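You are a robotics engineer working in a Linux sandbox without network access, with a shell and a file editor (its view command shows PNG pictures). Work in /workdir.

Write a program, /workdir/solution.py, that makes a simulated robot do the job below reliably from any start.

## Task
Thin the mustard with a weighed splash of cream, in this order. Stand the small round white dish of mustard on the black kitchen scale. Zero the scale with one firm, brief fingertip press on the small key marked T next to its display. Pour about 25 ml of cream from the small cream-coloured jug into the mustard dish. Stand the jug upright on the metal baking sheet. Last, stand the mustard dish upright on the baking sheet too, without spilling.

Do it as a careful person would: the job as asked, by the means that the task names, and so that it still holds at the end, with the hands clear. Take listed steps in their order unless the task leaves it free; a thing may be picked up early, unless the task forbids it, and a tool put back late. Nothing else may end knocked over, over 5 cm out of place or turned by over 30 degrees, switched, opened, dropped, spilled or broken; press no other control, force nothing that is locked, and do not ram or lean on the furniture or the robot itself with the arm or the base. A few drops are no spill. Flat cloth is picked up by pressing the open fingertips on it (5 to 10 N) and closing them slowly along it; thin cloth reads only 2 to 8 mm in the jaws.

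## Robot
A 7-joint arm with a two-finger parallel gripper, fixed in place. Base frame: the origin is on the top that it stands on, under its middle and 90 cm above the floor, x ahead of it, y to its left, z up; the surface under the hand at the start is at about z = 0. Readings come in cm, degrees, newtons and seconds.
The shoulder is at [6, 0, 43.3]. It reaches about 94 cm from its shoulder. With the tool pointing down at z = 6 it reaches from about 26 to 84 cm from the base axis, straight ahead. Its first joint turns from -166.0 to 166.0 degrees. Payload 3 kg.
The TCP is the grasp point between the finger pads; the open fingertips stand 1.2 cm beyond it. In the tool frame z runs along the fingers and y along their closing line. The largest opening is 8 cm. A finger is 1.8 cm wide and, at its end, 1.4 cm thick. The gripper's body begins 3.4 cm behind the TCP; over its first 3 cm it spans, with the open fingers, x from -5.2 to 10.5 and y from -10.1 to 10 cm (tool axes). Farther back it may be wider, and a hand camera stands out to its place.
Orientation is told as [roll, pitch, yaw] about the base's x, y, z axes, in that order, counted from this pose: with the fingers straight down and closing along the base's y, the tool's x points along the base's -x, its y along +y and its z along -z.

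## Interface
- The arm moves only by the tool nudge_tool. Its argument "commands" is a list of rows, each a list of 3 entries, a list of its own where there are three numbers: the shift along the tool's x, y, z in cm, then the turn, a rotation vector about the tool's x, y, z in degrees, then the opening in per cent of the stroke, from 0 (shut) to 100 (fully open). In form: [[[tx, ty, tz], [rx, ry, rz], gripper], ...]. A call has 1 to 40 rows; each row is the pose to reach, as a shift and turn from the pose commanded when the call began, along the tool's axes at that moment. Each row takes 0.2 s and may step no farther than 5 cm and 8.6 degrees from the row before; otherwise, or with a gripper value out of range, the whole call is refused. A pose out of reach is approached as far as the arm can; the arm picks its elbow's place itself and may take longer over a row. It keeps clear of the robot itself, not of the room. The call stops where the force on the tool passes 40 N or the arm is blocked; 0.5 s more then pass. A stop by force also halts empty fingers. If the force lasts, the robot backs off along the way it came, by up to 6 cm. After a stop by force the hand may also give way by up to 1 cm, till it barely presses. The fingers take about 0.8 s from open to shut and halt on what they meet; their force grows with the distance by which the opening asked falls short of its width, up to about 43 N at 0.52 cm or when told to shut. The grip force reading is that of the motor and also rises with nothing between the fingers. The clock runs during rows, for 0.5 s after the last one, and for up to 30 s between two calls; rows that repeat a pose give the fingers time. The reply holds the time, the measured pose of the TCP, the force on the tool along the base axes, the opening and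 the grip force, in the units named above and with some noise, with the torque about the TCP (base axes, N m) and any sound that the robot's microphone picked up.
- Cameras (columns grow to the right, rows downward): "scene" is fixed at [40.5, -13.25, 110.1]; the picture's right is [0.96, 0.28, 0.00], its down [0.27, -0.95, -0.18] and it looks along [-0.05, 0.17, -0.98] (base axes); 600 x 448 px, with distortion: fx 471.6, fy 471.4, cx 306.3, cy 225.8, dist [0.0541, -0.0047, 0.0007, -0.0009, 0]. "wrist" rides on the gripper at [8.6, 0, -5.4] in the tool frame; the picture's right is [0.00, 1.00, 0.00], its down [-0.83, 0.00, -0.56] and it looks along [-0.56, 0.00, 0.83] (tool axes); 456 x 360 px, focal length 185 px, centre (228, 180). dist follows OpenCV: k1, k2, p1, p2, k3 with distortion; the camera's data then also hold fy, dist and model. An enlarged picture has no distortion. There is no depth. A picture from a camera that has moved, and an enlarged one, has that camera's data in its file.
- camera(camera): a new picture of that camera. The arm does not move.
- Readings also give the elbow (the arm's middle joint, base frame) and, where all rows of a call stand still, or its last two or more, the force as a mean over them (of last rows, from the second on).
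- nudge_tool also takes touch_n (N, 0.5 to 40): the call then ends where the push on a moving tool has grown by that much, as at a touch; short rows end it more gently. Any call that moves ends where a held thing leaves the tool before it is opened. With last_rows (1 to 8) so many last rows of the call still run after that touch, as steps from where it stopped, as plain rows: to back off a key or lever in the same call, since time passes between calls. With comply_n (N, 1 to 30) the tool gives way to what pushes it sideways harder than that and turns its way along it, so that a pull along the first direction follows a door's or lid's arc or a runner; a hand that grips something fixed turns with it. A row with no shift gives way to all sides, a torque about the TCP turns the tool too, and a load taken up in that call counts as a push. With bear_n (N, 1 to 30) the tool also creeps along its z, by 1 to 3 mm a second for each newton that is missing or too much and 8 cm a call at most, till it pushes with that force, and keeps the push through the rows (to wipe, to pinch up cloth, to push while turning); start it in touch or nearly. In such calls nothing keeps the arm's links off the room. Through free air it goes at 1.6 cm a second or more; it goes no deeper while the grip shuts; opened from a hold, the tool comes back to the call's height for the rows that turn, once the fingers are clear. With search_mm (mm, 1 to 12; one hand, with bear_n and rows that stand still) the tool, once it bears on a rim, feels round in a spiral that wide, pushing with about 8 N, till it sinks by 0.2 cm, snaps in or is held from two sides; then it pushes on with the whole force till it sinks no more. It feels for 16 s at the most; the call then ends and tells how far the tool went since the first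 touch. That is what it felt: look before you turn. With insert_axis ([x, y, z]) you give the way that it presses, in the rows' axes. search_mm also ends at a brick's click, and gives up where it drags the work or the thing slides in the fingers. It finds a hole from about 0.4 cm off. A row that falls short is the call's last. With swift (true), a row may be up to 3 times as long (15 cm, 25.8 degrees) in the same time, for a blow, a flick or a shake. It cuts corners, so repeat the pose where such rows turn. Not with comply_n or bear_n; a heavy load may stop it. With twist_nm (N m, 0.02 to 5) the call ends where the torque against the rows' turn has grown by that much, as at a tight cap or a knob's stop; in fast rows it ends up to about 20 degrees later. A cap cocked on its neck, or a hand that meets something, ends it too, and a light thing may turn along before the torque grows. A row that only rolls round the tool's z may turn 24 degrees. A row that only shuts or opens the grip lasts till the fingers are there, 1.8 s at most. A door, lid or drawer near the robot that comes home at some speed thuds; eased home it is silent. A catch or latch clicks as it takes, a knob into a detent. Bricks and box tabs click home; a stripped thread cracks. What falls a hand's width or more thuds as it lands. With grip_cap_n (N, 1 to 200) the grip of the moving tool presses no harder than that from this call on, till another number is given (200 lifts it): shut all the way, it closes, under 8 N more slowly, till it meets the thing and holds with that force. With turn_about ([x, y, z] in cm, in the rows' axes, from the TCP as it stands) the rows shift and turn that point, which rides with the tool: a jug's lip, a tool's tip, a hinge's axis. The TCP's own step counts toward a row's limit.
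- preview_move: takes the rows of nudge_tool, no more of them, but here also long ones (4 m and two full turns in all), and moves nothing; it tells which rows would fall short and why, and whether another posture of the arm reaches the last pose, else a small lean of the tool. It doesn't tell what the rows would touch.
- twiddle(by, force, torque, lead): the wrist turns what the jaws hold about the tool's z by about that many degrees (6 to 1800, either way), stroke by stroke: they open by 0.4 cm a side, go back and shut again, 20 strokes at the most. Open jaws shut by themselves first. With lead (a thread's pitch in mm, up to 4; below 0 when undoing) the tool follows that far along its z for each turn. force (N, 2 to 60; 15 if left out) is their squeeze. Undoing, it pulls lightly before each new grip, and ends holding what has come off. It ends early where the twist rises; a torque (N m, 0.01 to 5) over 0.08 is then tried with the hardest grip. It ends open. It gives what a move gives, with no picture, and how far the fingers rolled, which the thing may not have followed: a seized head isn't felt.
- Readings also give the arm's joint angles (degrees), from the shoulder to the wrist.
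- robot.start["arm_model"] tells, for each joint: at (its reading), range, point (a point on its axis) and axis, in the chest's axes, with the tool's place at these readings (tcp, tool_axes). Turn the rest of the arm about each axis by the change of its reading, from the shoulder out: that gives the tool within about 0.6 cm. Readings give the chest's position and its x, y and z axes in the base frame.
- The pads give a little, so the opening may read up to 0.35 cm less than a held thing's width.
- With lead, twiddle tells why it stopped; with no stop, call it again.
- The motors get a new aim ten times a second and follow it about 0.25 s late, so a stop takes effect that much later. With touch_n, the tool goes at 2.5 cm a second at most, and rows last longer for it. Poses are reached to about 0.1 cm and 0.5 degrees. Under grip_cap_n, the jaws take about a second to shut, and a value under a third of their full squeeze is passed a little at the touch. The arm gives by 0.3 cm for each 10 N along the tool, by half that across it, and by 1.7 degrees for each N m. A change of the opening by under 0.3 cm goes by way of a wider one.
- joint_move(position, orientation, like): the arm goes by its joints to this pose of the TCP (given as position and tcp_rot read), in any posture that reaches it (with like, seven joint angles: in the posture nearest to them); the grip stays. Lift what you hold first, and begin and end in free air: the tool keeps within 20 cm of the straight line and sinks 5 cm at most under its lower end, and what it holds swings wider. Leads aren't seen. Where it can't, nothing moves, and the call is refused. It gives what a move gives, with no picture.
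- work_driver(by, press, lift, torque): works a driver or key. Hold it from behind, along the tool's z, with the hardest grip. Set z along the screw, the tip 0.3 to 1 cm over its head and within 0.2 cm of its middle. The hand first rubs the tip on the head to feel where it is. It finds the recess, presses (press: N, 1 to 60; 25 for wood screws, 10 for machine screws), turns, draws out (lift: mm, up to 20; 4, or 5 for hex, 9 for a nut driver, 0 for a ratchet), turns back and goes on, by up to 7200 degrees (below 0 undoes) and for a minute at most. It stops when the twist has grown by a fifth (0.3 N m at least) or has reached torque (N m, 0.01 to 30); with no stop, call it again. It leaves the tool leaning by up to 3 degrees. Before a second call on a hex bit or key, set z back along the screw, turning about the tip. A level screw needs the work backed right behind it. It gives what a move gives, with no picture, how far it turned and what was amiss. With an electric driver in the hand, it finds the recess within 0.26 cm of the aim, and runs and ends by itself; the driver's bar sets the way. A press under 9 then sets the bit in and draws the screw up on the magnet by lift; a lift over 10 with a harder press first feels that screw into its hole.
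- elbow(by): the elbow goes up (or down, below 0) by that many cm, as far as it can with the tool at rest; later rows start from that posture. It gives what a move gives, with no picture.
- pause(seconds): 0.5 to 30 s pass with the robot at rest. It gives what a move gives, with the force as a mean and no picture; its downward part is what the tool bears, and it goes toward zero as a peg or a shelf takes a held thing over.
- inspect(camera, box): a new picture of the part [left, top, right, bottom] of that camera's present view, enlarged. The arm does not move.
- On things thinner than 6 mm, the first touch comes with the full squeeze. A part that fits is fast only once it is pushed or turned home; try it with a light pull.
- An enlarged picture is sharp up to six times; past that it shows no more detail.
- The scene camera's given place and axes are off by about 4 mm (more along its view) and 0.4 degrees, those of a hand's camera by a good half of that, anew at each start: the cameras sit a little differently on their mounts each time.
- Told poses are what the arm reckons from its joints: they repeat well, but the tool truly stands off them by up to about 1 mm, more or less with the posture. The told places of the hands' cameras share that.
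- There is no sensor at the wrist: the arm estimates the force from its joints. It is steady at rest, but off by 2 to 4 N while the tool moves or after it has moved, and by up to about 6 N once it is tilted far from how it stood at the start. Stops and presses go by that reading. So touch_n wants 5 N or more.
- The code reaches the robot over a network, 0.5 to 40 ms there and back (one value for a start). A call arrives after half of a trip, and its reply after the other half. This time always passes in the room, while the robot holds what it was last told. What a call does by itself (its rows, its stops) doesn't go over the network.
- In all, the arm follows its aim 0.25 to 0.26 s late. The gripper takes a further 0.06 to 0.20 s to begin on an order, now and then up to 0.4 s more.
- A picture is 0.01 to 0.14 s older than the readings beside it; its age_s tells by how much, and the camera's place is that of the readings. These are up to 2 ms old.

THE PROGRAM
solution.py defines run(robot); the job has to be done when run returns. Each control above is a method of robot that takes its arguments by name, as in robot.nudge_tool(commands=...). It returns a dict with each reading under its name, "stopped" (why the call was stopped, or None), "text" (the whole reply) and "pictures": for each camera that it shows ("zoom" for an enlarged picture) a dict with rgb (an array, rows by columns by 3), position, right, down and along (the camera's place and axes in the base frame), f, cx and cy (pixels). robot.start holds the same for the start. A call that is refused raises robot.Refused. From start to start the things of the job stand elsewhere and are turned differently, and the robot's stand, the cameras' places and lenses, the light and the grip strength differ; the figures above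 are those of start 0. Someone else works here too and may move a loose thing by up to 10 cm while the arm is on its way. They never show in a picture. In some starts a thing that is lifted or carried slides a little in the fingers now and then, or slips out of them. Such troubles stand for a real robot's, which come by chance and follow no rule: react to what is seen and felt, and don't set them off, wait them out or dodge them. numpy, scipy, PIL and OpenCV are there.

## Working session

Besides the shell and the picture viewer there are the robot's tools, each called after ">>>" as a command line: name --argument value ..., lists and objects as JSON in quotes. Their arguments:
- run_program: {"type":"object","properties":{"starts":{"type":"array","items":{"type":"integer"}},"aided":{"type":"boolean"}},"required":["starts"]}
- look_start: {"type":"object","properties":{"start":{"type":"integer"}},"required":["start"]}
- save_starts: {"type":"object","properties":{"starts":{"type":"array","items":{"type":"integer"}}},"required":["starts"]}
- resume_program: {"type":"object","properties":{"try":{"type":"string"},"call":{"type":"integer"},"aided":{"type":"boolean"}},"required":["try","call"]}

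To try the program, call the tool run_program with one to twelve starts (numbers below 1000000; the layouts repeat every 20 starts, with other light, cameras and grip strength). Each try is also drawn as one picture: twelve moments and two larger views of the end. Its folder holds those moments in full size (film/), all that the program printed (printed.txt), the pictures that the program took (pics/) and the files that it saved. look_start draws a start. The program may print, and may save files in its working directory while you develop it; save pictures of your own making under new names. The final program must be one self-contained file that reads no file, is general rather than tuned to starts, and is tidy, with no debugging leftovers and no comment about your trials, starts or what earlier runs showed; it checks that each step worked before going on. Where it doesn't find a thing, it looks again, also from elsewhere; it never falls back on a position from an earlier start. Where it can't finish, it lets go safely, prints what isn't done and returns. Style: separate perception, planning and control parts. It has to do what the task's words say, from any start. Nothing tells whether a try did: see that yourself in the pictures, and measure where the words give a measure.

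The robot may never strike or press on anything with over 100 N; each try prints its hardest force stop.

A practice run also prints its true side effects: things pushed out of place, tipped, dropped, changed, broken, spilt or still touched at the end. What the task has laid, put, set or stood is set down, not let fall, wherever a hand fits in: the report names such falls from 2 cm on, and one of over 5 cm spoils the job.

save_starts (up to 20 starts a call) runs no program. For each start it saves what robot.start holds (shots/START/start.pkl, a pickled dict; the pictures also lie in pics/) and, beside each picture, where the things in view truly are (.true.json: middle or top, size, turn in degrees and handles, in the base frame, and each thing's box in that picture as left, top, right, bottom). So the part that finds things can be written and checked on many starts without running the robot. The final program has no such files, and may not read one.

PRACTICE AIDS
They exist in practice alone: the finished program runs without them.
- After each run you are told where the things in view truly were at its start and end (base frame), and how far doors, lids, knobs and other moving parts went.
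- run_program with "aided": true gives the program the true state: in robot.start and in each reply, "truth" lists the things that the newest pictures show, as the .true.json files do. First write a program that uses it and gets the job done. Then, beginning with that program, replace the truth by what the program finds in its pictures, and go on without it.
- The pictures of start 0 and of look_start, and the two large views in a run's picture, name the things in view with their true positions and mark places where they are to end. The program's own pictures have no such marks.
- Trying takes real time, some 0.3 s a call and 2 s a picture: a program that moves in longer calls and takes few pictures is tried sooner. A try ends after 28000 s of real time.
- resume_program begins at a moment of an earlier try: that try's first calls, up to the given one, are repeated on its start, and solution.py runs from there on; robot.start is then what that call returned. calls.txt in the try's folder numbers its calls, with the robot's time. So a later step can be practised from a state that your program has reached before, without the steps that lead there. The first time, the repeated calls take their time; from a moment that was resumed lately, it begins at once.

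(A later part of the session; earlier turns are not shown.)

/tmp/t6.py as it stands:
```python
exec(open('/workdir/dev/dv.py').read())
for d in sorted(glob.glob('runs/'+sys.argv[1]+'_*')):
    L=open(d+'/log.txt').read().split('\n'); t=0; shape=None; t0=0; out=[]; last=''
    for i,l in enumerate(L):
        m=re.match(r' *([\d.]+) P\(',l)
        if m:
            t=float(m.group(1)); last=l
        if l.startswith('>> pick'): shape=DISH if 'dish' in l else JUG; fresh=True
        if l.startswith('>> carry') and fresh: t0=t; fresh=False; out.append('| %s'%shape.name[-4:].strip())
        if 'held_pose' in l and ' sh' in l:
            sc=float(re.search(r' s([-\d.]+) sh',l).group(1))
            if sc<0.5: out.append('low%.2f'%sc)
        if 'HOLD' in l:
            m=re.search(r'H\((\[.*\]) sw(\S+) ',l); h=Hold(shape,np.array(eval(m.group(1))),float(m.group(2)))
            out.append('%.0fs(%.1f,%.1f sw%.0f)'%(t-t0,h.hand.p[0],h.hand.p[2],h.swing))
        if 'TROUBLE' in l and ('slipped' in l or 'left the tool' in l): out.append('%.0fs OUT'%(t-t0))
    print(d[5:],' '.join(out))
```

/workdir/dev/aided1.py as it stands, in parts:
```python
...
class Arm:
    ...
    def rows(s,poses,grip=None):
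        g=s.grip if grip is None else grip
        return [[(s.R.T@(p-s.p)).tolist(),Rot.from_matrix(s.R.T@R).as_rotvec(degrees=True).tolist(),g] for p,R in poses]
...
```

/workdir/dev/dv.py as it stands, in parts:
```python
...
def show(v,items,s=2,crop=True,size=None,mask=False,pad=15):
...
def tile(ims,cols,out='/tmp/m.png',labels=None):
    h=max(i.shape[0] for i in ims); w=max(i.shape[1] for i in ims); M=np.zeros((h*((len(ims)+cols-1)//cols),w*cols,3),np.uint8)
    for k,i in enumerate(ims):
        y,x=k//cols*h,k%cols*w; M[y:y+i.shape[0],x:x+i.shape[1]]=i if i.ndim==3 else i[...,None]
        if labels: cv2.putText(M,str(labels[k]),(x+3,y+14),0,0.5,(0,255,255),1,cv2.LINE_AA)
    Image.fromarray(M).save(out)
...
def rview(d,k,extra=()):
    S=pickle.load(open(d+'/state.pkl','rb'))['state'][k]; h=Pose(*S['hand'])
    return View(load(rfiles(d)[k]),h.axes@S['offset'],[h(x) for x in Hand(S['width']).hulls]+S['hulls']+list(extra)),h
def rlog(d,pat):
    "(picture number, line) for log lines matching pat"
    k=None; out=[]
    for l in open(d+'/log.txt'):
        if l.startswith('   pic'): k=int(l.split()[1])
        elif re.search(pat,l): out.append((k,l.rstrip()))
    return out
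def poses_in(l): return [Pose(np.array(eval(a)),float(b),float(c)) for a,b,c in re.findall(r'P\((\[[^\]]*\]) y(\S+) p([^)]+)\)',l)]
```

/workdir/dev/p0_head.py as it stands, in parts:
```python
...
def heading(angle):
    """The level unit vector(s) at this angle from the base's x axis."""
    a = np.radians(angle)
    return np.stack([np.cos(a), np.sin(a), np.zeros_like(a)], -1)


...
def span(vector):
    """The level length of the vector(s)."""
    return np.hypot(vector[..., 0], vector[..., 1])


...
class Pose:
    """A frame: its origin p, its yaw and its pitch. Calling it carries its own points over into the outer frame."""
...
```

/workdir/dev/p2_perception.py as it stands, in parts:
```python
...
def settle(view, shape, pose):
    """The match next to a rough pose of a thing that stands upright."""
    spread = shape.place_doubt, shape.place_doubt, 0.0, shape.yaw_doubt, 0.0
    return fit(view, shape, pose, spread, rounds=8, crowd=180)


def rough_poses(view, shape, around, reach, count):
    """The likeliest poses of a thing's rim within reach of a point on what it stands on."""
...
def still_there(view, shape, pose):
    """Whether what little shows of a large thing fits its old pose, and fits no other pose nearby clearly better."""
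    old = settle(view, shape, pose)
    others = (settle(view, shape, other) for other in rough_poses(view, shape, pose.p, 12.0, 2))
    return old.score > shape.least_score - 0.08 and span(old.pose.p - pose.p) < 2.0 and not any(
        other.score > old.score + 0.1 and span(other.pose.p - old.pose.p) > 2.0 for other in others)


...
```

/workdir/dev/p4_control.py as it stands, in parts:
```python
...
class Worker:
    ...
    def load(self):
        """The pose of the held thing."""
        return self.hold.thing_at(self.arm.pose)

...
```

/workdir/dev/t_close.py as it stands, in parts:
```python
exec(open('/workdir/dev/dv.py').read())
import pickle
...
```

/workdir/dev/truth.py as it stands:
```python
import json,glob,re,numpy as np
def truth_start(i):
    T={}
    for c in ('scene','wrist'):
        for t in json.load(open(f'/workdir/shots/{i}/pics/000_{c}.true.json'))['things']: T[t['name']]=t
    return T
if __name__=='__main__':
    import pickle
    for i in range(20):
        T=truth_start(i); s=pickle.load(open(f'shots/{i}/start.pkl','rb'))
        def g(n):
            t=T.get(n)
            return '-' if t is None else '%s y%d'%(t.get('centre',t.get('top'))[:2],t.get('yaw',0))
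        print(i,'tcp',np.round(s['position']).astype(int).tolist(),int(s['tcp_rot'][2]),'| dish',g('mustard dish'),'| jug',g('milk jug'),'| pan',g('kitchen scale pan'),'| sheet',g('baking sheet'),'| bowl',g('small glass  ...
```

```bash
cd /workdir && for s in 68 69 70; do echo "=== $s"; grep -n -B12 -A3 'TROUBLE' runs/021_start$s/log.txt | cut -c1-220 | grep -v 'best\|pic ' ; done; python3 /tmp/t6.py 021
```

```text
=== 68
49-  41.4 P([42.5, 40.6, 3.0] y50 p-0) w0.48 g40 q [51, 47, -2, 120, 6, 14, -7] F [0, -1, 1]  
51-      gripped_pose view mustard dish P([39.4, 43.2, 0.0] y50 p0) -> P([39.5, 43.1, 0.0] y47 p0)
52->> stand_on scale 1.00
53-      plan_place Scene H([-0.01, 3.98, -3.02] sw0.1 L0.00) P([39.5, 43.1, 0.0] y50 p0) [[56.79, 16.85, 1.8]] -> P([56.8, 16.9, 1.8] y50 p0)
54->> carry P([56.8, 16.9, 1.8] y50 p0) 1.00
55-      plan_route Scene H([-0.01, 3.98, -3.02] sw0.1 L0.00) P([39.5, 43.1, 0.0] y50 p0) P([56.8, 16.9, 1.8] y50 p0) -> [[P([39.5, 43.1, 4.4] y50 p0)] [27.. P([48.3, 29.8, 4.4] y50 p0)] [13.. P([56.8, 16.9, 4.4] y50 p0)
56-  43.7 P([42.6, 40.6, 7.4] y50 p-0) w0.48 g40 q [52, 40, -3, 123, 6, 17, -6] F [0, -1, 0]  
58-      held_pose view mustard dish P([39.5, 43.2, 4.4] y50 p0) [42.68, 40.8, 7.85] -> P([39.5, 43.3, 4.4] y50 p-1)
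60-  46.8 P([50.8, 27.7, 7.4] y50 p-0) w0.00 g29 q [34, 38, -2, 127, 4, 15, -21] F [0, -1, 0] stopped in row 12: the held thing left the tool; the commanded pose is 
61:!! TROUBLE carry stopped in row 12: the held thing left the tool; the commanded pose is now the measured one
62->> free_hand
63-  48.3 P([50.9, 27.7, 13.5] y50 p-0) w0.00 g29 q [34, 29, -2, 130, 3, 21, -21] F [0, 0, 0]  
64->> survey
=== 69
318- 202.2 P([58.4, 17.9, 4.8] y20 p-0) w0.47 g40 q [20, 44, -1, 120, 3, 16, -3] F [0, 0, 0]  
320-      gripped_pose view mustard dish P([57.0, 21.7, 1.8] y20 p0) -> P([57.1, 21.6, 1.8] y20 p0)
321->> stand_on baking sheet
322-      plan_place Scene H([0.02, 3.95, -3.02] sw0.0 L0.00) P([57.1, 21.6, 1.8] y20 p0) array(3, 3) -> P([61.1, -6.0, 0.4] y80 p0)
323->> carry P([61.1, -6.0, 0.4] y80 p0) inf
324-      plan_route Scene H([0.02, 3.95, -3.02] sw0.0 L0.00) P([57.1, 21.6, 1.8] y20 p0) P([61.1, -6.0, 0.4] y80 p0) -> [[P([57.1, 21.6, 4.4] y20 p0)] [27.. P([61.6, 8.6, 4.4] y60 p0)] [13.. P([61.1, -6.0, 4.4] y80 p0)]
325- 204.1 P([58.4, 17.9, 7.4] y20 p-0) w0.47 g40 q [21, 40, -1, 121, 3, 18, -3] F [-1, 1, -3]  
327-      held_pose view mustard dish P([57.1, 21.6, 4.4] y20 p0) [58.6, 17.98, 7.84] -> P([57.1, 21.7, 4.3] y19 p-1)
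329- 206.9 P([64.8, 8.5, 7.4] y57 p0) w0.00 g31 q [2, 44, 5, 112, -10, 24, -42] F [0, 0, -2] stopped in row 11: the held thing left the tool; the commanded pose is 
330:!! TROUBLE carry stopped in row 11: the held thing left the tool; the commanded pose is now the measured one
331->> free_hand
332- 208.4 P([64.8, 8.6, 13.6] y57 p0) w0.00 g31 q [1, 36, 7, 116, -9, 29, -43] F [-1, 0, -2]  
333->> survey
=== 70
126-  95.3 P([10.0, 33.4, 13.5] y-43 p-4) w4.00 g0 q [122, 16, -28, 162, 33, 9, 105] F [2, 2, 0]  
129-      close_pose view jug P([14.3, 29.4, 0.0] y-43 p0) 0.50 -> P([14.2, 29.4, 0.0] y-42 p0)
130-  96.9 P([9.8, 33.5, 13.5] y-43 p-4) w4.00 g0 q [123, 16, -29, 162, 33, 9, 105] F [2, 2, 0]  
131- 100.0 P([9.9, 33.4, 8.1] y-43 p-4) w4.00 g0 q [104, 28, -6, 155, 56, 1, 85] F [1, 2, 0]  
132- 101.1 P([9.9, 33.4, 8.1] y-42 p-4) w1.24 g28 q [104, 28, -6, 155, 56, 1, 85] F [1, 2, 0]  
134-      gripped_pose view jug P([14.2, 29.4, 0.0] y-42 p0) -> P([14.3, 29.4, -0.0] y-42 p0)
135->> carry P([42.6, 12.2, 1.8] y58 p0) 1.00
136-      plan_route Scene H([5.44, 0.0, -8.47] sw3.7 L0.01) P([14.3, 29.4, -0.0] y-42 p0) P([42.6, 12.2, 1.8] y58 p0) -> [[P([14.3, 29.4, 4.8] y-42 p0)] [10.. P([29.9, 30.4, 4.8] y1 p0)] [14.. P([42.2, 25.9, 4.8] y42 p0
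137- 103.8 P([9.8, 33.4, 12.9] y-43 p-4) w0.00 g22 q [123, 18, -27, 160, 42, 8, 98] F [1, 2, -1] stopped in row 8: the held thing left the tool; the commanded pose is  
138:!! TROUBLE carry stopped in row 8: the held thing left the tool; the commanded pose is now the measured one
139->> free_hand
140- 104.8 P([9.8, 33.4, 13.4] y-43 p-4) w0.00 g22 q [126, 17, -30, 161, 40, 9, 100] F [1, 0, 0]  
141->> survey
--
182- 142.2 P([8.7, 34.5, 13.5] y-43 p-4) w4.00 g0 q [126, 17, -30, 160, 35, 10, 105] F [0, 1, -1]  
185-      close_pose view jug P([13.2, 30.5, 0.0] y-43 p0) 0.50 -> P([13.1, 30.6, 0.0] y-42 p0)
186- 143.7 P([8.8, 34.7, 13.5] y-42 p-4) w4.00 g0 q [126, 17, -30, 160, 35, 11, 105] F [1, 0, 0]  
187- 146.7 P([8.8, 34.6, 8.0] y-42 p-4) w4.00 g0 q [108, 28, -8, 154, 52, 2, 91] F [1, 1, -1]  
188- 147.9 P([8.8, 34.6, 8.0] y-42 p-4) w1.24 g28 q [108, 28, -8, 154, 52, 2, 90] F [1, 1, 0]  
190-      gripped_pose view jug P([13.1, 30.6, 0.0] y-42 p0) -> P([13.1, 30.6, 0.1] y-42 p0)
191->> carry P([42.6, 12.2, 1.8] y58 p0) 1.00
192-      plan_route Scene H([5.37, -0.03, -8.32] sw3.9 L0.00) P([13.1, 30.6, 0.1] y-42 p0) P([42.6, 12.2, 1.8] y58 p0) -> [[P([13.1, 30.6, 4.8] y-42 p0)] [10.. P([29.1, 31.3, 4.8] y2 p0)] [14.. P([41.8, 26.3, 4.8] y42 p
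193- 150.7 P([8.7, 34.6, 12.7] y-42 p-4) w0.00 g22 q [125, 19, -28, 159, 39, 10, 101] F [2, 2, -1] stopped in row 7: the held thing left the tool; the commanded pose is  
194:!! TROUBLE carry stopped in row 7: the held thing left the tool; the commanded pose is now the measured one
195->> free_hand
196- 151.6 P([8.7, 34.6, 13.6] y-42 p-4) w0.00 g22 q [128, 17, -31, 160, 36, 11, 104] F [1, 1, -1]  
197->> survey
021_start60 | dish 7s(-0.1,3.5 sw-0) | jug 17s(-6.1,8.2 sw8) | jug | dish
021_start61 | dish | jug | dish | dish
021_start62 | dish | jug | dish
021_start63 | dish | jug | dish
021_start64 | dish | jug 7s(-5.9,8.1 sw7) 12s(-5.8,8.2 sw9) | dish
021_start65 | dish | jug | dish
021_start66 | dish | jug low0.41 7s(-5.7,7.9 sw4) low0.47 11s(-5.8,8.2 sw1) 15s(-5.7,8.1 sw4) 85s(-5.9,8.3 sw3) | dish
021_start67 | dish | jug low0.42 | dish
021_start68 | dish 5s OUT | dish | jug | dish
021_start69 | dish | jug | dish 5s OUT | dish
021_start70 | dish | jug 3s OUT | jug 3s OUT | jug low0.48 18s(-6.0,8.0 sw16) 22s(-5.9,8.0 sw19) | dish
021_start71 | dish | jug 21s(-6.0,8.1 sw4) | dish | dish
```

```bash
cd /workdir && sed -n 118,260p runs/021_start60/log.txt | grep -v 'best\|pic \|held_pose\|locate\|camera_offset' | cut -c1-250
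```

```text
  83.3 P([27.2, 25.7, 28.4] y50 p38) w7.97 g0 q [33, 1, 17, 140, 0, 77, 0] F [0, 1, -3]  
>> approach jug
      plan_grasp Scene jug -> [H([5.37, 0.0, -8.5] sw4.0 L0.00) P([23.5, 21.1, 0.0] y-28 p0)]
  91.2 P([18.3, 24.0, 13.4] y-28 p-4) w3.98 g0 q [90, 11, -32, 174, -26, -4, 114] F [1, 2, 0]  
      close_pose view jug P([23.5, 21.1, 0.0] y-28 p0) 0.50 -> P([23.4, 21.1, 0.0] y-29 p0)
  92.8 P([18.4, 24.1, 13.4] y-28 p-4) w3.98 g0 q [90, 11, -31, 174, -26, -4, 114] F [0, 1, 0]  
  95.8 P([18.1, 23.9, 8.1] y-29 p-4) w3.98 g0 q [84, 28, -20, 170, -18, -17, 112] F [1, -1, 1]  
  97.0 P([18.1, 23.9, 8.1] y-29 p-4) w1.25 g41 q [84, 28, -20, 170, -18, -17, 112] F [2, 0, 0]  
      gripped_pose view jug P([23.4, 21.1, 0.0] y-29 p0) -> P([23.5, 21.0, -0.1] y-29 p0)
>> carry P([42.9, 17.3, 1.8] y58 p0) 1.00
      plan_route Scene H([5.54, -0.03, -8.59] sw4.0 L0.13) P([23.5, 21.0, -0.1] y-29 p0) P([42.9, 17.3, 1.8] y58 p0) -> [[P([23.5, 21.0, 6.7] y-29 p0)] [18.. P([39.2, 24.0, 6.7] y-11 p0)] [22.. P([42.9, 17.3, 6.7] y58 p0)]]
 101.6 P([18.0, 23.9, 14.9] y-29 p-4) w1.25 g41 q [38, 21, 42, 155, 118, -20, -12] F [0, 0, -4]  
 105.1 P([33.2, 25.2, 14.8] y-11 p-4) w1.25 g41 q [14, 32, 42, 136, 122, -30, -64] F [0, -1, -5]  
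 110.2 P([39.6, 12.1, 14.9] y58 p-4) w1.25 g41 q [-21, 33, 51, 140, 120, -27, -158] F [1, 0, -2]  
      close_pose view mustard dish P([56.8, 16.8, 1.8] y58 p0) 0.50 -> P([56.9, 17.0, 1.8] y58 p0)
 113.9 P([46.6, 0.9, 12.6] y58 p-4) w1.25 g41 q [-37, 44, 48, 127, 120, -33, -182] F [0, 0, -4]  
   HOLD H([4.95, -0.04, -9.01] sw7.9 L0.23)
 116.4 P([47.5, 2.4, 14.0] y58 p4) w1.25 g41 q [-7, 37, 18, 116, 154, -33, -208] F [0, -1, -4]  
 118.3 P([46.6, 0.8, 12.6] y58 p-8) w1.25 g41 q [-27, 37, 32, 124, 148, -23, -210] F [1, 0, -3]  
!! TROUBLE pour_cream the arm fell short of its aim
>> free_hand
      plan_place Scene H([4.95, -0.04, -9.01] sw7.9 L0.23) P([49.9, 5.9, 4.3] y58 p0) array(60, 3) -> P([48.0, 34.0, 0.0] y43 p0)
>> carry P([48.0, 34.0, 0.0] y43 p0)
      plan_route Scene H([4.95, -0.04, -9.01] sw7.9 L0.23) P([49.9, 5.9, 4.3] y58 p0) P([48.0, 34.0, 0.0] y43 p0) -> [[P([49.9, 5.9, 4.8] y58 p0)] [9.. P([45.0, 16.1, 4.8] y54 p0)] [12.. P([42.5, 26.2, 4.8] y50 p0)] [19.. P([48.0, 34.0, 4.8] y43 p0)]
 120.4 P([46.6, 0.8, 13.0] y58 p-8) w1.25 g42 q [-29, 37, 34, 124, 146, -24, -207] F [0, -1, -4]  
 123.7 P([41.4, 11.1, 13.1] y54 p-8) w1.25 g42 q [-10, 30, 34, 136, 135, -16, -171] F [1, 0, -3]  
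 126.5 P([38.5, 21.6, 13.0] y50 p-8) w1.25 g40 q [14, 30, 27, 132, 136, -17, -151] F [2, -2, -3]  
 129.3 P([43.5, 29.8, 13.1] y43 p-8) w1.25 g41 q [20, 41, 26, 112, 142, -28, -149] F [-1, 1, -4]  
>> set_down P([48.0, 34.0, 0.0] y43 p0)
 131.8 P([43.5, 29.9, 9.4] y43 p-8) w1.25 g41 q [24, 45, 23, 111, 138, -24, -145] F [0, 1, -3]  
 134.8 P([43.4, 30.0, 8.3] y43 p-8) w1.25 g41 q [24, 46, 23, 110, 137, -23, -144] F [0, -1, -3] stopped in row 7: the force on the tool changed by as much as was aske 
>> release
 136.5 P([43.4, 30.0, 8.3] y42 p-8) w3.95 g0 q [24, 46, 22, 110, 137, -23, -144] F [1, -1, 0]  
 138.0 P([43.4, 29.9, 13.5] y42 p-8) w3.95 g0 q [18, 41, 29, 113, 139, -28, -146] F [0, -1, -2]  
>> survey
 139.7 P([43.4, 30.0, 21.6] y42 p-9) w3.95 g0 q [25, 29, 18, 112, 164, -33, -169] F [0, 0, 0]  
 145.3 P([36.4, 21.2, 43.2] y35 p27) w3.95 g0 q [34, -13, 1, 130, 0, 90, 0] F [0, 2, -3]  
 146.3 P([36.3, 21.3, 43.2] y35 p28) w7.95 g0 q [34, -13, 1, 130, 0, 90, 0] F [1, 1, -2]  
 154.8 P([39.4, -15.7, 43.3] y-25 p28) w7.95 g0 q [3, -15, -26, 130, -5, 90, 6] F [2, -1, -1]  
>> pour_cream
>> pick jug
>> observe jug
 163.8 P([47.4, 33.8, 29.4] y39 p25) w7.95 g0 q [37, 22, 2, 108, -1, 76, 1] F [1, -2, -2]  
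>> approach jug
      plan_grasp Scene jug -> [H([5.37, 0.0, -8.5] sw4.0 L0.00) P([47.7, 33.8, 0.0] y42 p0)]
 169.4 P([43.2, 29.8, 13.4] y42 p-4) w3.95 g0 q [36, 24, 2, 142, -3, 10, -2] F [1, -1, 2]  
      close_pose view jug P([47.7, 33.8, 0.0] y42 p0) 0.50 -> P([47.6, 33.8, 0.0] y42 p0)
 171.0 P([43.3, 29.7, 13.6] y43 p-4) w3.95 g0 q [35, 24, 3, 142, -2, 10, -3] F [0, 0, 1]  
 174.1 P([43.2, 29.9, 8.1] y42 p-4) w3.95 g0 q [37, 34, 1, 139, -4, 4, -1] F [2, 0, 0]  
 175.2 P([43.3, 29.9, 8.1] y42 p-4) w1.25 g41 q [37, 34, 1, 139, -4, 4, -1] F [1, 0, 0]  
      gripped_pose view jug P([47.6, 33.8, 0.0] y42 p0) -> P([47.8, 33.9, -0.1] y42 p0)
>> carry P([42.9, 17.3, 1.8] y58 p0) 1.00
      plan_route Scene H([5.43, -0.08, -8.62] sw4.0 L0.18) P([47.8, 33.9, -0.1] y42 p0) P([42.9, 17.3, 1.8] y58 p0) -> [[P([47.8, 33.9, 4.8] y42 p0)] [21.. P([45.2, 25.2, 4.8] y51 p0)] [19.. P([42.9, 17.3, 4.8] y58 p0)]]
 177.7 P([43.3, 29.8, 13.0] y42 p-4) w1.25 g41 q [36, 25, 2, 142, -3, 9, -1] F [1, -1, -5]  
 180.3 P([41.3, 20.6, 13.0] y51 p-4) w1.25 g41 q [22, 20, 6, 154, -7, 3, -16] F [0, 1, -4]  
```

```bash
cd /workdir && cat dev/dv.py; sed -n 326,332p runs/021_start61/log.txt | cut -c1-150; sed -n 314,319p runs/021_start71/log.txt | cut -c1-150; cat dev/kin.py | head -60
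```

```text
import sys,json,glob,re,time,numpy as np,cv2
from PIL import Image
sys.path.insert(0,'/workdir/dev')
from vis import load
from truth import truth_start
for f in sorted(glob.glob('/workdir/dev/p[0-9]_*.py')): exec(compile(open(f).read(),f,'exec'))
def true_poses(i):
    T=truth_start(i%20); o={}
    d=T['mustard dish']; o['dish']=Pose(np.array(d['centre'])*FLAT,0.)
    j=T['milk jug']; o['jug']=Pose(np.array(j['centre'])*FLAT-1.87*heading(j['yaw']),j['yaw']-180.)
    s=T['kitchen scale pan']; o['scale']=Pose(np.array(s.get('top',s.get('centre')))*FLAT-1.8*heading(s['yaw']+90.),s['yaw']+90.)
    s=T['baking sheet']; o['sheet']=Pose(np.array(s.get('top',s.get('centre')))*FLAT,float(s['yaw']))
    return o
def draw(im,v,pairs,s,col=(0,255,0)):
    for a,b in (v.pixels(pairs)+0.5)*s-0.5:
        m=(a+b)/2; a=m+(a-m)*0.6; b=m+(b-m)*0.6
        if np.abs(m).max()<1e4: cv2.line(im,tuple(np.round(a*16).astype(int).tolist()),tuple(np.round(b*16).astype(int).tolist()),col,1,cv2.LINE_AA,4)
def show(v,items,s=2,crop=True,size=None,mask=False,pad=15):
    rgb=v.rgb*(0.6+0.4*v.clear[...,None]) if mask else v.rgb
    if crop:
        P=np.vstack([v.pixels(pose(sh.outline(pose.own(v.eye)))).reshape(-1,2) for sh,pose in items]); lo=np.maximum(P.min(0)-pad,0); hi=np.minimum(P.max(0)+pad,v.rgb.shape[1::-1])
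        if size: s=size/max(hi-lo)
    im=cv2.resize(np.clip(rgb,0,255).astype(np.uint8),None,fx=s,fy=s,interpolation=cv2.INTER_CUBIC)
    for sh,pose in items: draw(im,v,pose(sh.outline(pose.own(v.eye))),s)
    if crop: lo=(lo*s).astype(int); hi=(hi*s).astype(int); im=im[lo[1]:hi[1],lo[0]:hi[0]]
    return im
def tile(ims,cols,out='/tmp/m.png',labels=None):
    h=max(i.shape[0] for i in ims); w=max(i.shape[1] for i in ims); M=np.zeros((h*((len(ims)+cols-1)//cols),w*cols,3),np.uint8)
    for k,i in enumerate(ims):
        y,x=k//cols*h,k%cols*w; M[y:y+i.shape[0],x:x+i.shape[1]]=i if i.ndim==3 else i[...,None]
        if labels: cv2.putText(M,str(labels[k]),(x+3,y+14),0,0.5,(0,255,255),1,cv2.LINE_AA)
    Image.fromarray(M).save(out)
def corrected(pic,e):
    p=dict(pic); A=np.array([pic['right'],pic['down'],pic['along']]); p['position']=pic['position']+np.array(e[:3])@A
    B=Rotation.from_rotvec(e[3:6],degrees=True).as_matrix().T@A; p['right'],p['down'],p['along']=B; return p
def tool_of(pic):
    "tool origin and axes (columns) from a wrist picture's camera"
    r,d,a=pic['right'],pic['down'],pic['along']; s,c=np.sin(np.radians(34.25)),np.cos(np.radians(34.25))
    x=-c*d-s*a; z=-s*d+c*a; R=np.stack([x,r,z],1); return pic['position']-R@np.array([8.57,0,-5.46]),R
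def tool_pose(pic):
    p,R=tool_of(pic); x=-R[:,0]; y=R[:,1]; yaw=np.degrees(np.arctan2(-y[0],y[1])); return Pose(p,yaw,np.degrees(np.arctan2(-x[2],x@heading(yaw))))
def wview(f,off,w,extra=()):
    pic=load(f); t=tool_pose(pic); return View(pic,t.axes@off,[t(h) for h in Hand(w).hulls]+list(extra)),t
RUNS={int(d.split('start')[1]):d for d in glob.glob('/workdir/runs/008_start*')}
def run_events(d):
    "for each wrist picture of a logged run: (file, last log line before it)"
    calls={int(l.split()[0]):float(l.split()[1]) for l in open(d+'/calls.txt') if l[0].isdigit()}
    lines=[l for l in open(d+'/log.txt')]; out=[]; 
    cams=[(n,t) for n,t in calls.items() if [l for l in open(d+'/calls.txt') if l.startswith('%d '%n)][0].split()[3] in('camera','inspect')]
    fs=sorted(glob.glob(d+'/pics/*.json')); fs=[f for f in fs if '/000_' not in f]
    assert len(fs)==len(cams),(len(fs),len(cams))
    for f,(n,t) in zip(fs,cams):
        l=[l for l in lines if float(l[:5])<=t+0.06][-1]; out.append((f[:-5],l))
    return out
import pickle
def rfiles(d): return [f[:-5] for f in sorted(glob.glob(d+'/pics/*.json')) if 'scene' not in f]
def rview(d,k,extra=()):
    S=pickle.load(open(d+'/state.pkl','rb'))['state'][k]; h=Pose(*S['hand'])
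    return View(load(rfiles(d)[k]),h.axes@S['offset'],[h(x) for x in Hand(S['width']).hulls]+S['hulls']+list(extra)),h
def rlog(d,pat):
    "(picture number, line) for log lines matching pat"
    k=None; out=[]
    for l in open(d+'/log.txt'):
        if l.startswith('   pic'): k=int(l.split()[1])
        elif re.search(pat,l): out.append((k,l.rstrip()))
    return out
def poses_in(l): return [Pose(np.array(eval(a)),float(b),float(c)) for a,b,c in re.findall(r'P\((\[[^\]]*\]) y(\S+) p([^)]+)\)',l)]
 219.2 P([41.8, -2.8, 7.5] y-25 p-0) w0.53 g33 q [-4, 28, 2, 156, 13, -5, 10] F [1, 1, -3]  
   pic 62
      held_pose view mustard dish P([40.2, -6.5, 4.4] y-25 p-0) [41.98, -2.93, 7.94] -> P([40.2, -6.5, 4.4] y-24 p-0)
        held_pose best s0.82 sh
   pic 63
      still_there view baking sheet P([48.2, -9.5, 0.0] y0 p0) -> False
!! TROUBLE stand_on the baking sheet may have been moved
   pic 58
      held_pose view mustard dish P([41.0, -1.4, 4.4] y-15 p0) [42.27, 2.43, 7.8] -> P([41.1, -1.4, 4.4] y-13 p-0)
        held_pose best s0.76 sh
   pic 59
      still_there view baking sheet P([49.0, -4.5, 0.0] y-0 p0) -> False
!! TROUBLE stand_on the baking sheet may have been moved
import numpy as np, pickle
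from scipy.spatial.transform import Rotation as Rot
from scipy.optimize import least_squares
s=pickle.load(open('/workdir/shots/0/start.pkl','rb')); M=s['arm_model']; CH=np.array(s['chest position'])
AT=np.array(M['at']); PT=np.array(M['point']); AX=np.array(M['axis']); RG=np.array(M['range'])
def fk(q):
    R=np.eye(3); t=np.zeros(3); pts=[]; axs=[]
    for i in range(7):
        p=R@PT[i]+t; a=R@AX[i]; pts.append(p); axs.append(a)
        Q=Rot.from_rotvec(a/np.linalg.norm(a)*np.radians(q[i]-AT[i])).as_matrix(); R=Q@R; t=Q@(t-p)+p
    return R@np.array(M['tcp'])+t+CH, R@np.array(M['tool_axes']).T, np.array(pts)+CH
def ik(p,R,q0,w=0.01,free7=False):
    def res(q):
        a,b,_=fk(q); return np.r_[a-p,Rot.from_matrix(b@R.T).as_rotvec(degrees=True)*0.5,w*(q-q0)*np.array([1,1,1,1,1,1,0.1])]
    lo,hi=RG[:,0].copy(),RG[:,1].copy()
    if free7: lo[6],hi[6]=-999,999
    r=least_squares(res,np.clip(q0,lo+1,hi-1),bounds=(lo,hi)); return r.x,np.linalg.norm(r.fun[:6])
if __name__=='__main__':
    import sys; sys.path.insert(0,'/workdir/dev')
    from lib0 import tool
    print(fk([0,0,0,90,0,90,0])[0])
    for z in (3,8,11,13.5,17,22,28,35):
        out=[]
        for r in (22,24,25.4,27,29,32,36):
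            best=None
            for sw in (0,30,60):
                q,e=ik(np.array([6+r,0,z]),tool(0),np.array([sw,20,-sw,160,0,10,0.]),w=0.002,free7=True)
                if best is None or e<best[1]-0.03: best=(q,e)
            out.append('%4.1f %s'%(best[1],np.round(best[0][[0,1,2,3,4,5,6]]).astype(int).tolist()))
        print('z',z); print('   '+'\n   '.join('r%s %s'%(r,o) for r,o in zip((22,24,25.4,27,29,32,36),out)))
```

```bash
cd /workdir && cat > /tmp/s1.py <<'EOF'
exec(open('/workdir/dev/dv.py').read())
ims=[];lab=[]
for d in sorted(glob.glob('/workdir/runs/021_start*')+glob.glob('/workdir/runs/016_start*')):
    for k,l in rlog(d,'still_there'):
        sh=SHEET if 'baking' in l else SCALE
        v,h=rview(d,k); pose=poses_in(l)[0]
        old=settle(v,sh,pose)
        oth=[settle(v,sh,o) for o in rough_poses(v,sh,pose.p,12.0,2)]
        print(d[-11:],k,sh.name[:6],'old %.2f sh%.2f d%.1f'%(old.score,old.share,span(old.pose.p-pose.p)),' '.join('| %.2f sh%.2f d%.1f'%(o.score,o.share,span(o.pose.p-old.pose.p)) for o in oth), still_there(v,sh,pose))
        if 'False' in l and '021' in d:
            ims.append(show(v,[],1.4,crop=False)); ims.append(show(v,[(sh,old.pose)],1.4,crop=False,mask=True))
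tile(ims,2)
EOF
python3 /tmp/s1.py
```

```text
016_start26 9 scale old 0.98 sh0.39 d0.1 | 0.98 sh0.39 d0.0 | 0.59 sh0.41 d6.6 True
016_start26 55 baking old 0.76 sh0.45 d0.4 | 0.76 sh0.45 d0.0 | 0.38 sh0.66 d8.3 True
016_start26 71 baking old 0.64 sh0.61 d0.3 | 0.64 sh0.61 d0.0 | 0.30 sh0.71 d5.5 True
016_start44 10 scale old 0.89 sh0.30 d0.3 | 0.58 sh0.52 d5.7 | 0.32 sh0.70 d6.4 True
016_start44 55 baking old 0.79 sh0.48 d0.7 | 0.79 sh0.48 d0.0 | 0.43 sh0.68 d9.4 True
016_start44 65 baking old 0.66 sh0.49 d0.4 | 0.49 sh0.58 d2.0 | 0.31 sh0.53 d7.0 True
016_start45 9 scale old 0.86 sh0.52 d0.3 | 0.54 sh0.69 d1.5 | 0.39 sh0.63 d3.9 True
016_start45 52 baking old 0.81 sh0.46 d0.7 | 0.82 sh0.47 d0.0 | 0.45 sh0.66 d8.3 True
016_start45 62 baking old 0.66 sh0.47 d0.3 | 0.51 sh0.52 d2.0 | 0.32 sh0.53 d7.2 True
016_start50 13 scale old 0.95 sh0.24 d0.3 | 0.26 sh0.72 d6.7 | 0.25 sh0.56 d3.7 True
016_start50 60 baking old 0.81 sh0.45 d0.6 | 0.81 sh0.45 d0.0 | 0.52 sh0.46 d2.6 True
016_start50 76 baking old 0.78 sh0.49 d0.1 | 0.78 sh0.49 d0.0 | 0.42 sh0.56 d2.0 True
016_start57 10 scale old 0.90 sh0.52 d0.5 | 0.46 sh0.66 d1.2 | 0.67 sh0.62 d3.8 True
016_start57 55 baking old 0.83 sh0.46 d0.3 | 0.83 sh0.46 d0.0 | 0.61 sh0.58 d6.1 True
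016_start57 65 baking old 0.56 sh0.52 d0.2 | 0.56 sh0.52 d0.0 | 0.32 sh0.60 d4.5 True
016_start58 9 scale old 0.88 sh0.35 d0.2 | 0.57 sh0.64 d4.3 | 0.46 sh0.53 d6.4 True
016_start58 53 baking old 0.75 sh0.46 d0.3 | 0.75 sh0.46 d0.0 | 0.40 sh0.68 d8.5 True
016_start58 64 baking old 0.70 sh0.52 d0.7 | 0.49 sh0.61 d2.0 | 0.70 sh0.52 d0.0 True
021_start60 9 scale old 0.61 sh0.50 d0.1 | 0.61 sh0.50 d0.0 | 0.42 sh0.62 d3.6 True
021_start60 67 baking old 0.75 sh0.47 d0.4 | 0.75 sh0.47 d0.0 | 0.39 sh0.68 d8.3 True
021_start60 77 baking old 0.65 sh0.48 d0.4 | 0.65 sh0.48 d0.0 | 0.26 sh0.56 d3.1 True
021_start61 10 scale old 0.99 sh0.25 d0.1 | 0.41 sh0.49 d6.0 | 0.36 sh0.60 d6.7 True
021_start61 53 baking old 0.75 sh0.48 d0.3 | 0.75 sh0.48 d0.0 | 0.41 sh0.66 d8.4 True
021_start61 63 baking old 0.41 sh0.49 d0.3 | 0.26 sh0.62 d5.7 | 0.49 sh0.49 d0.1 False
021_start61 77 baking old 0.48 sh0.50 d0.3 | 0.38 sh0.55 d2.2 | 0.32 sh0.46 d9.5 False
021_start62 9 scale old 0.84 sh0.29 d0.3 | 0.57 sh0.51 d5.7 | 0.35 sh0.66 d6.4 True
021_start62 55 baking old 0.77 sh0.48 d0.6 | 0.77 sh0.48 d0.0 | 0.40 sh0.67 d8.3 True
021_start62 66 baking old 0.78 sh0.49 d0.2 | 0.57 sh0.55 d2.0 | 0.57 sh0.55 d2.0 True
021_start63 9 scale old 0.79 sh0.30 d0.2 | 0.46 sh0.53 d6.2 | 0.32 sh0.46 d5.0 True
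021_start63 51 baking old 0.62 sh0.67 d0.2 | 0.62 sh0.67 d0.0 | 0.44 sh0.59 d1.9 True
021_start63 61 baking old 0.84 sh0.24 d0.3 | 0.85 sh0.23 d0.0 | 0.58 sh0.26 d7.6 True
021_start64 10 scale old 0.86 sh0.27 d0.1 | 0.29 sh0.72 d6.1 | 0.58 sh0.43 d5.4 True
021_start64 57 baking old 0.80 sh0.45 d0.4 | 0.80 sh0.45 d0.0 | 0.40 sh0.66 d8.5 True
021_start64 67 baking old 0.67 sh0.47 d0.3 | 0.67 sh0.47 d0.0 | 0.27 sh0.61 d6.5 True
021_start65 9 scale old 0.69 sh0.60 d0.3 | 0.51 sh0.74 d0.0 | 0.28 sh0.58 d3.2 True
021_start65 53 baking old 0.78 sh0.49 d0.6 | 0.78 sh0.49 d0.0 | 0.27 sh0.68 d8.3 True
021_start65 64 baking old 0.74 sh0.46 d1.1 | 0.52 sh0.54 d2.0 | 0.35 sh0.53 d6.7 True
021_start66 9 scale old 0.75 sh0.49 d0.2 | 0.75 sh0.49 d0.0 | 0.28 sh0.65 d8.6 True
021_start66 52 baking old 0.81 sh0.47 d0.6 | 0.81 sh0.47 d0.0 | 0.43 sh0.67 d8.4 True
021_start66 62 baking old 0.64 sh0.61 d0.3 | 0.64 sh0.61 d0.0 | 0.36 sh0.56 d2.9 True
021_start67 8 scale old 0.84 sh0.27 d0.2 | 0.45 sh0.56 d8.5 | 0.25 sh0.60 d7.4 True
021_start67 50 baking old 0.67 sh0.68 d0.2 | 0.67 sh0.68 d0.0 | 0.60 sh0.68 d0.1 True
021_start67 60 baking old 0.65 sh0.32 d0.3 | 0.65 sh0.32 d0.0 | 0.40 sh0.63 d8.5 True
021_start68 15 scale old 0.79 sh0.50 d0.1 | 0.79 sh0.50 d0.0 | 0.50 sh0.61 d3.6 True
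021_start68 61 baking old 0.64 sh0.69 d0.3 | 0.64 sh0.69 d0.0 | 0.31 sh0.72 d1.1 True
021_start68 71 baking old 0.68 sh0.30 d0.1 | 0.68 sh0.30 d0.0 | 0.44 sh0.52 d8.5 True
021_start69 9 scale old 1.01 sh0.26 d0.2 | 0.32 sh0.62 d10.5 | 0.42 sh0.55 d8.6 True
021_start69 54 baking old 0.65 sh0.73 d0.2 | 0.65 sh0.73 d0.0 | 0.41 sh0.70 d3.6 True
021_start69 70 baking old 0.77 sh0.32 d0.4 | 0.77 sh0.32 d0.0 | 0.57 sh0.28 d8.3 True
021_start70 9 scale old 0.74 sh0.29 d0.1 | 0.31 sh0.72 d6.0 | 0.18 sh0.68 d7.1 True
021_start70 66 baking old 0.74 sh0.45 d0.4 | 0.76 sh0.45 d0.0 | 0.55 sh0.41 d2.9 True
021_start70 77 baking old 0.61 sh0.50 d0.3 | 0.45 sh0.57 d1.9 | 0.46 sh0.57 d1.9 True
021_start71 9 scale old 0.74 sh0.54 d0.2 | 0.74 sh0.54 d0.0 | 0.48 sh0.63 d3.6 True
021_start71 49 baking old 0.78 sh0.49 d0.3 | 0.78 sh0.49 d0.0 | 0.42 sh0.69 d8.4 True
021_start71 59 baking old 0.38 sh0.57 d0.9 | 0.39 sh0.58 d0.1 | 0.29 sh0.54 d6.9 False
021_start71 75 baking old 0.47 sh0.53 d1.2 | 0.39 sh0.58 d2.1 | 0.27 sh0.55 d9.4 False
```

View /tmp/m.png

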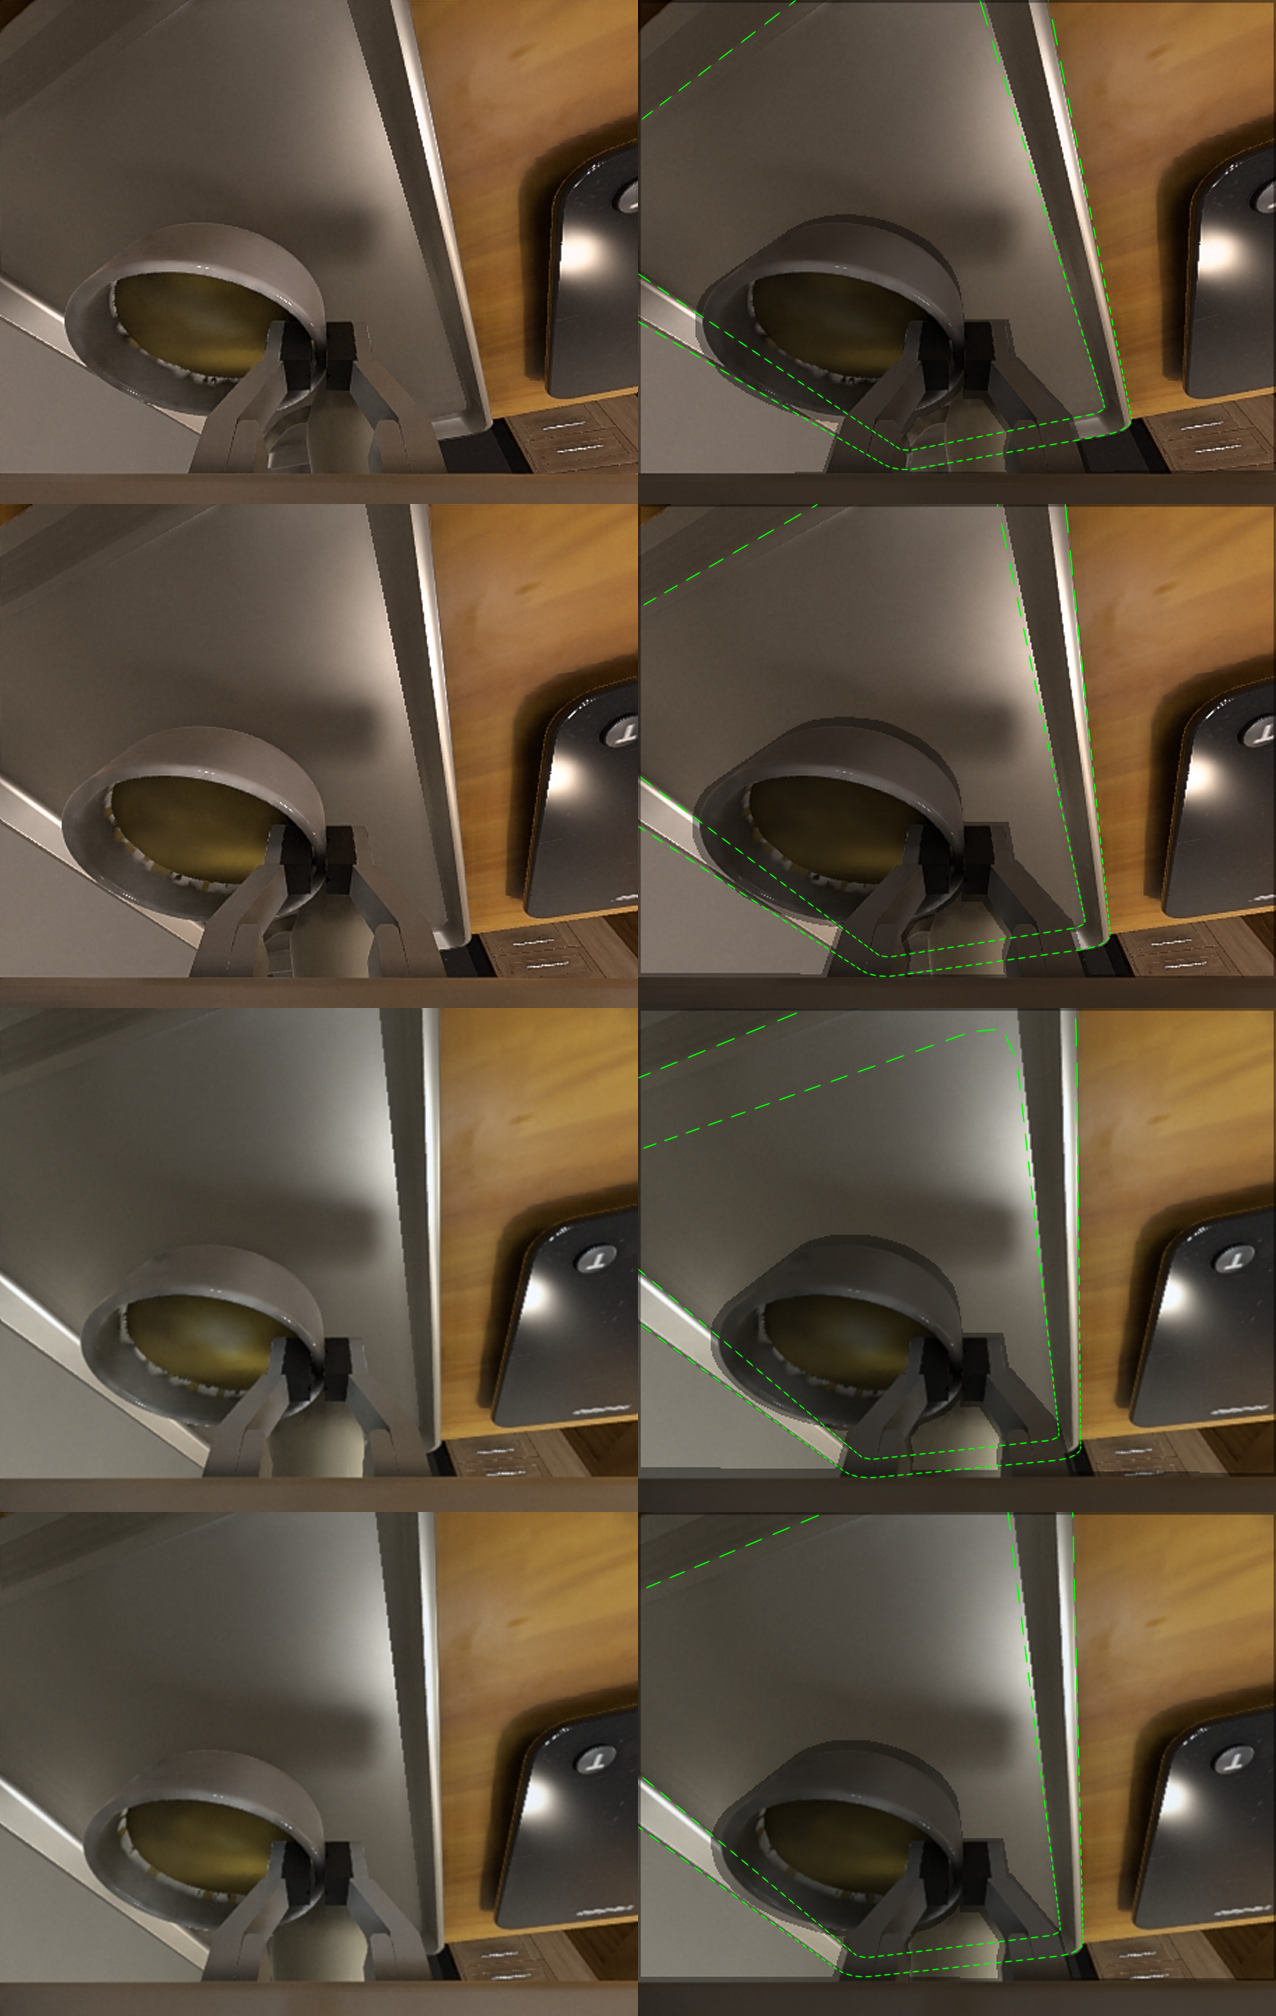

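```bash
cd /workdir && cat > /tmp/s2.py <<'EOF'
exec(open('/workdir/dev/dv.py').read())
rng=np.random.default_rng(int(sys.argv[1])); rows=[]
for d in sorted(glob.glob('/workdir/runs/021_start*')+glob.glob('/workdir/runs/016_start*'))[int(sys.argv[1])::2]:
    for k,l in rlog(d,'still_there'):
        sh=SHEET if 'baking' in l else SCALE
        v,h=rview(d,k); true=poses_in(l)[0]
        for j in range(7):
            m=0 if j==0 else rng.uniform(4,10)
            pose=Pose(true.p+m*heading(rng.uniform(0,360)),true.yaw+(0 if j<4 else rng.uniform(-12,12)))
            old=settle(v,sh,pose)
            oth=[settle(v,sh,o) for o in rough_poses(v,sh,pose.p,12.0,2)]
            far=[o.score for o in oth if span(o.pose.p-old.pose.p)>2.0]
            rows.append((sh is SHEET,m,old.score,span(old.pose.p-pose.p),max(far,default=0)))
np.save('/tmp/st%s.npy'%sys.argv[1],np.array(rows,float))
EOF
export OMP_NUM_THREADS=1 OPENBLAS_NUM_THREADS=1; (timeout 560 python3 /tmp/s2.py 0 & timeout 560 python3 /tmp/s2.py 1; wait); python3 - <<'EOF'
import numpy as np
R=np.vstack([np.load('/tmp/st0.npy'),np.load('/tmp/st1.npy')])
for sheet in (0,1):
    A=R[R[:,0]==sheet]; still=A[A[:,1]==0]; mv=A[A[:,1]>0]
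    print('sheet' if sheet else 'scale',len(still),len(mv),'still min',np.sort(still[:,2])[:5].round(2),'moved pct',np.percentile(mv[:,2],[50,75,90,95,99]).round(2))
    for thr in (0.25,0.3,0.35,0.4,0.48):
        for mg in (0.05,0.1):
            ok=lambda X:(X[:,2]>thr)&(X[:,3]<2)&(X[:,4]<=X[:,2]+mg)
            print('  thr',thr,'margin',mg,'false alarms',(~ok(still)).sum(),'missed',ok(mv).sum())
EOF
```

```text
scale 18 108 still min [0.61 0.69 0.74 0.74 0.75] moved pct [0.22 0.35 0.5  0.64 0.73]
  thr 0.25 margin 0.05 false alarms 0 missed 16
  thr 0.25 margin 0.1 false alarms 0 missed 18
  thr 0.3 margin 0.05 false alarms 0 missed 15
  thr 0.3 margin 0.1 false alarms 0 missed 17
  thr 0.35 margin 0.05 false alarms 0 missed 14
  thr 0.35 margin 0.1 false alarms 0 missed 15
  thr 0.4 margin 0.05 false alarms 0 missed 12
  thr 0.4 margin 0.1 false alarms 0 missed 13
  thr 0.48 margin 0.05 false alarms 0 missed 9
  thr 0.48 margin 0.1 false alarms 0 missed 10
sheet 38 228 still min [0.38 0.41 0.47 0.48 0.56] moved pct [0.28 0.39 0.53 0.63 0.73]
  thr 0.25 margin 0.05 false alarms 0 missed 6
  thr 0.25 margin 0.1 false alarms 0 missed 7
  thr 0.3 margin 0.05 false alarms 0 missed 6
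  thr 0.3 margin 0.1 false alarms 0 missed 7
  thr 0.35 margin 0.05 false alarms 0 missed 5
  thr 0.35 margin 0.1 false alarms 0 missed 5
  thr 0.4 margin 0.05 false alarms 1 missed 5
  thr 0.4 margin 0.1 false alarms 1 missed 5
  thr 0.48 margin 0.05 false alarms 4 missed 5
  thr 0.48 margin 0.1 false alarms 4 missed 5
```

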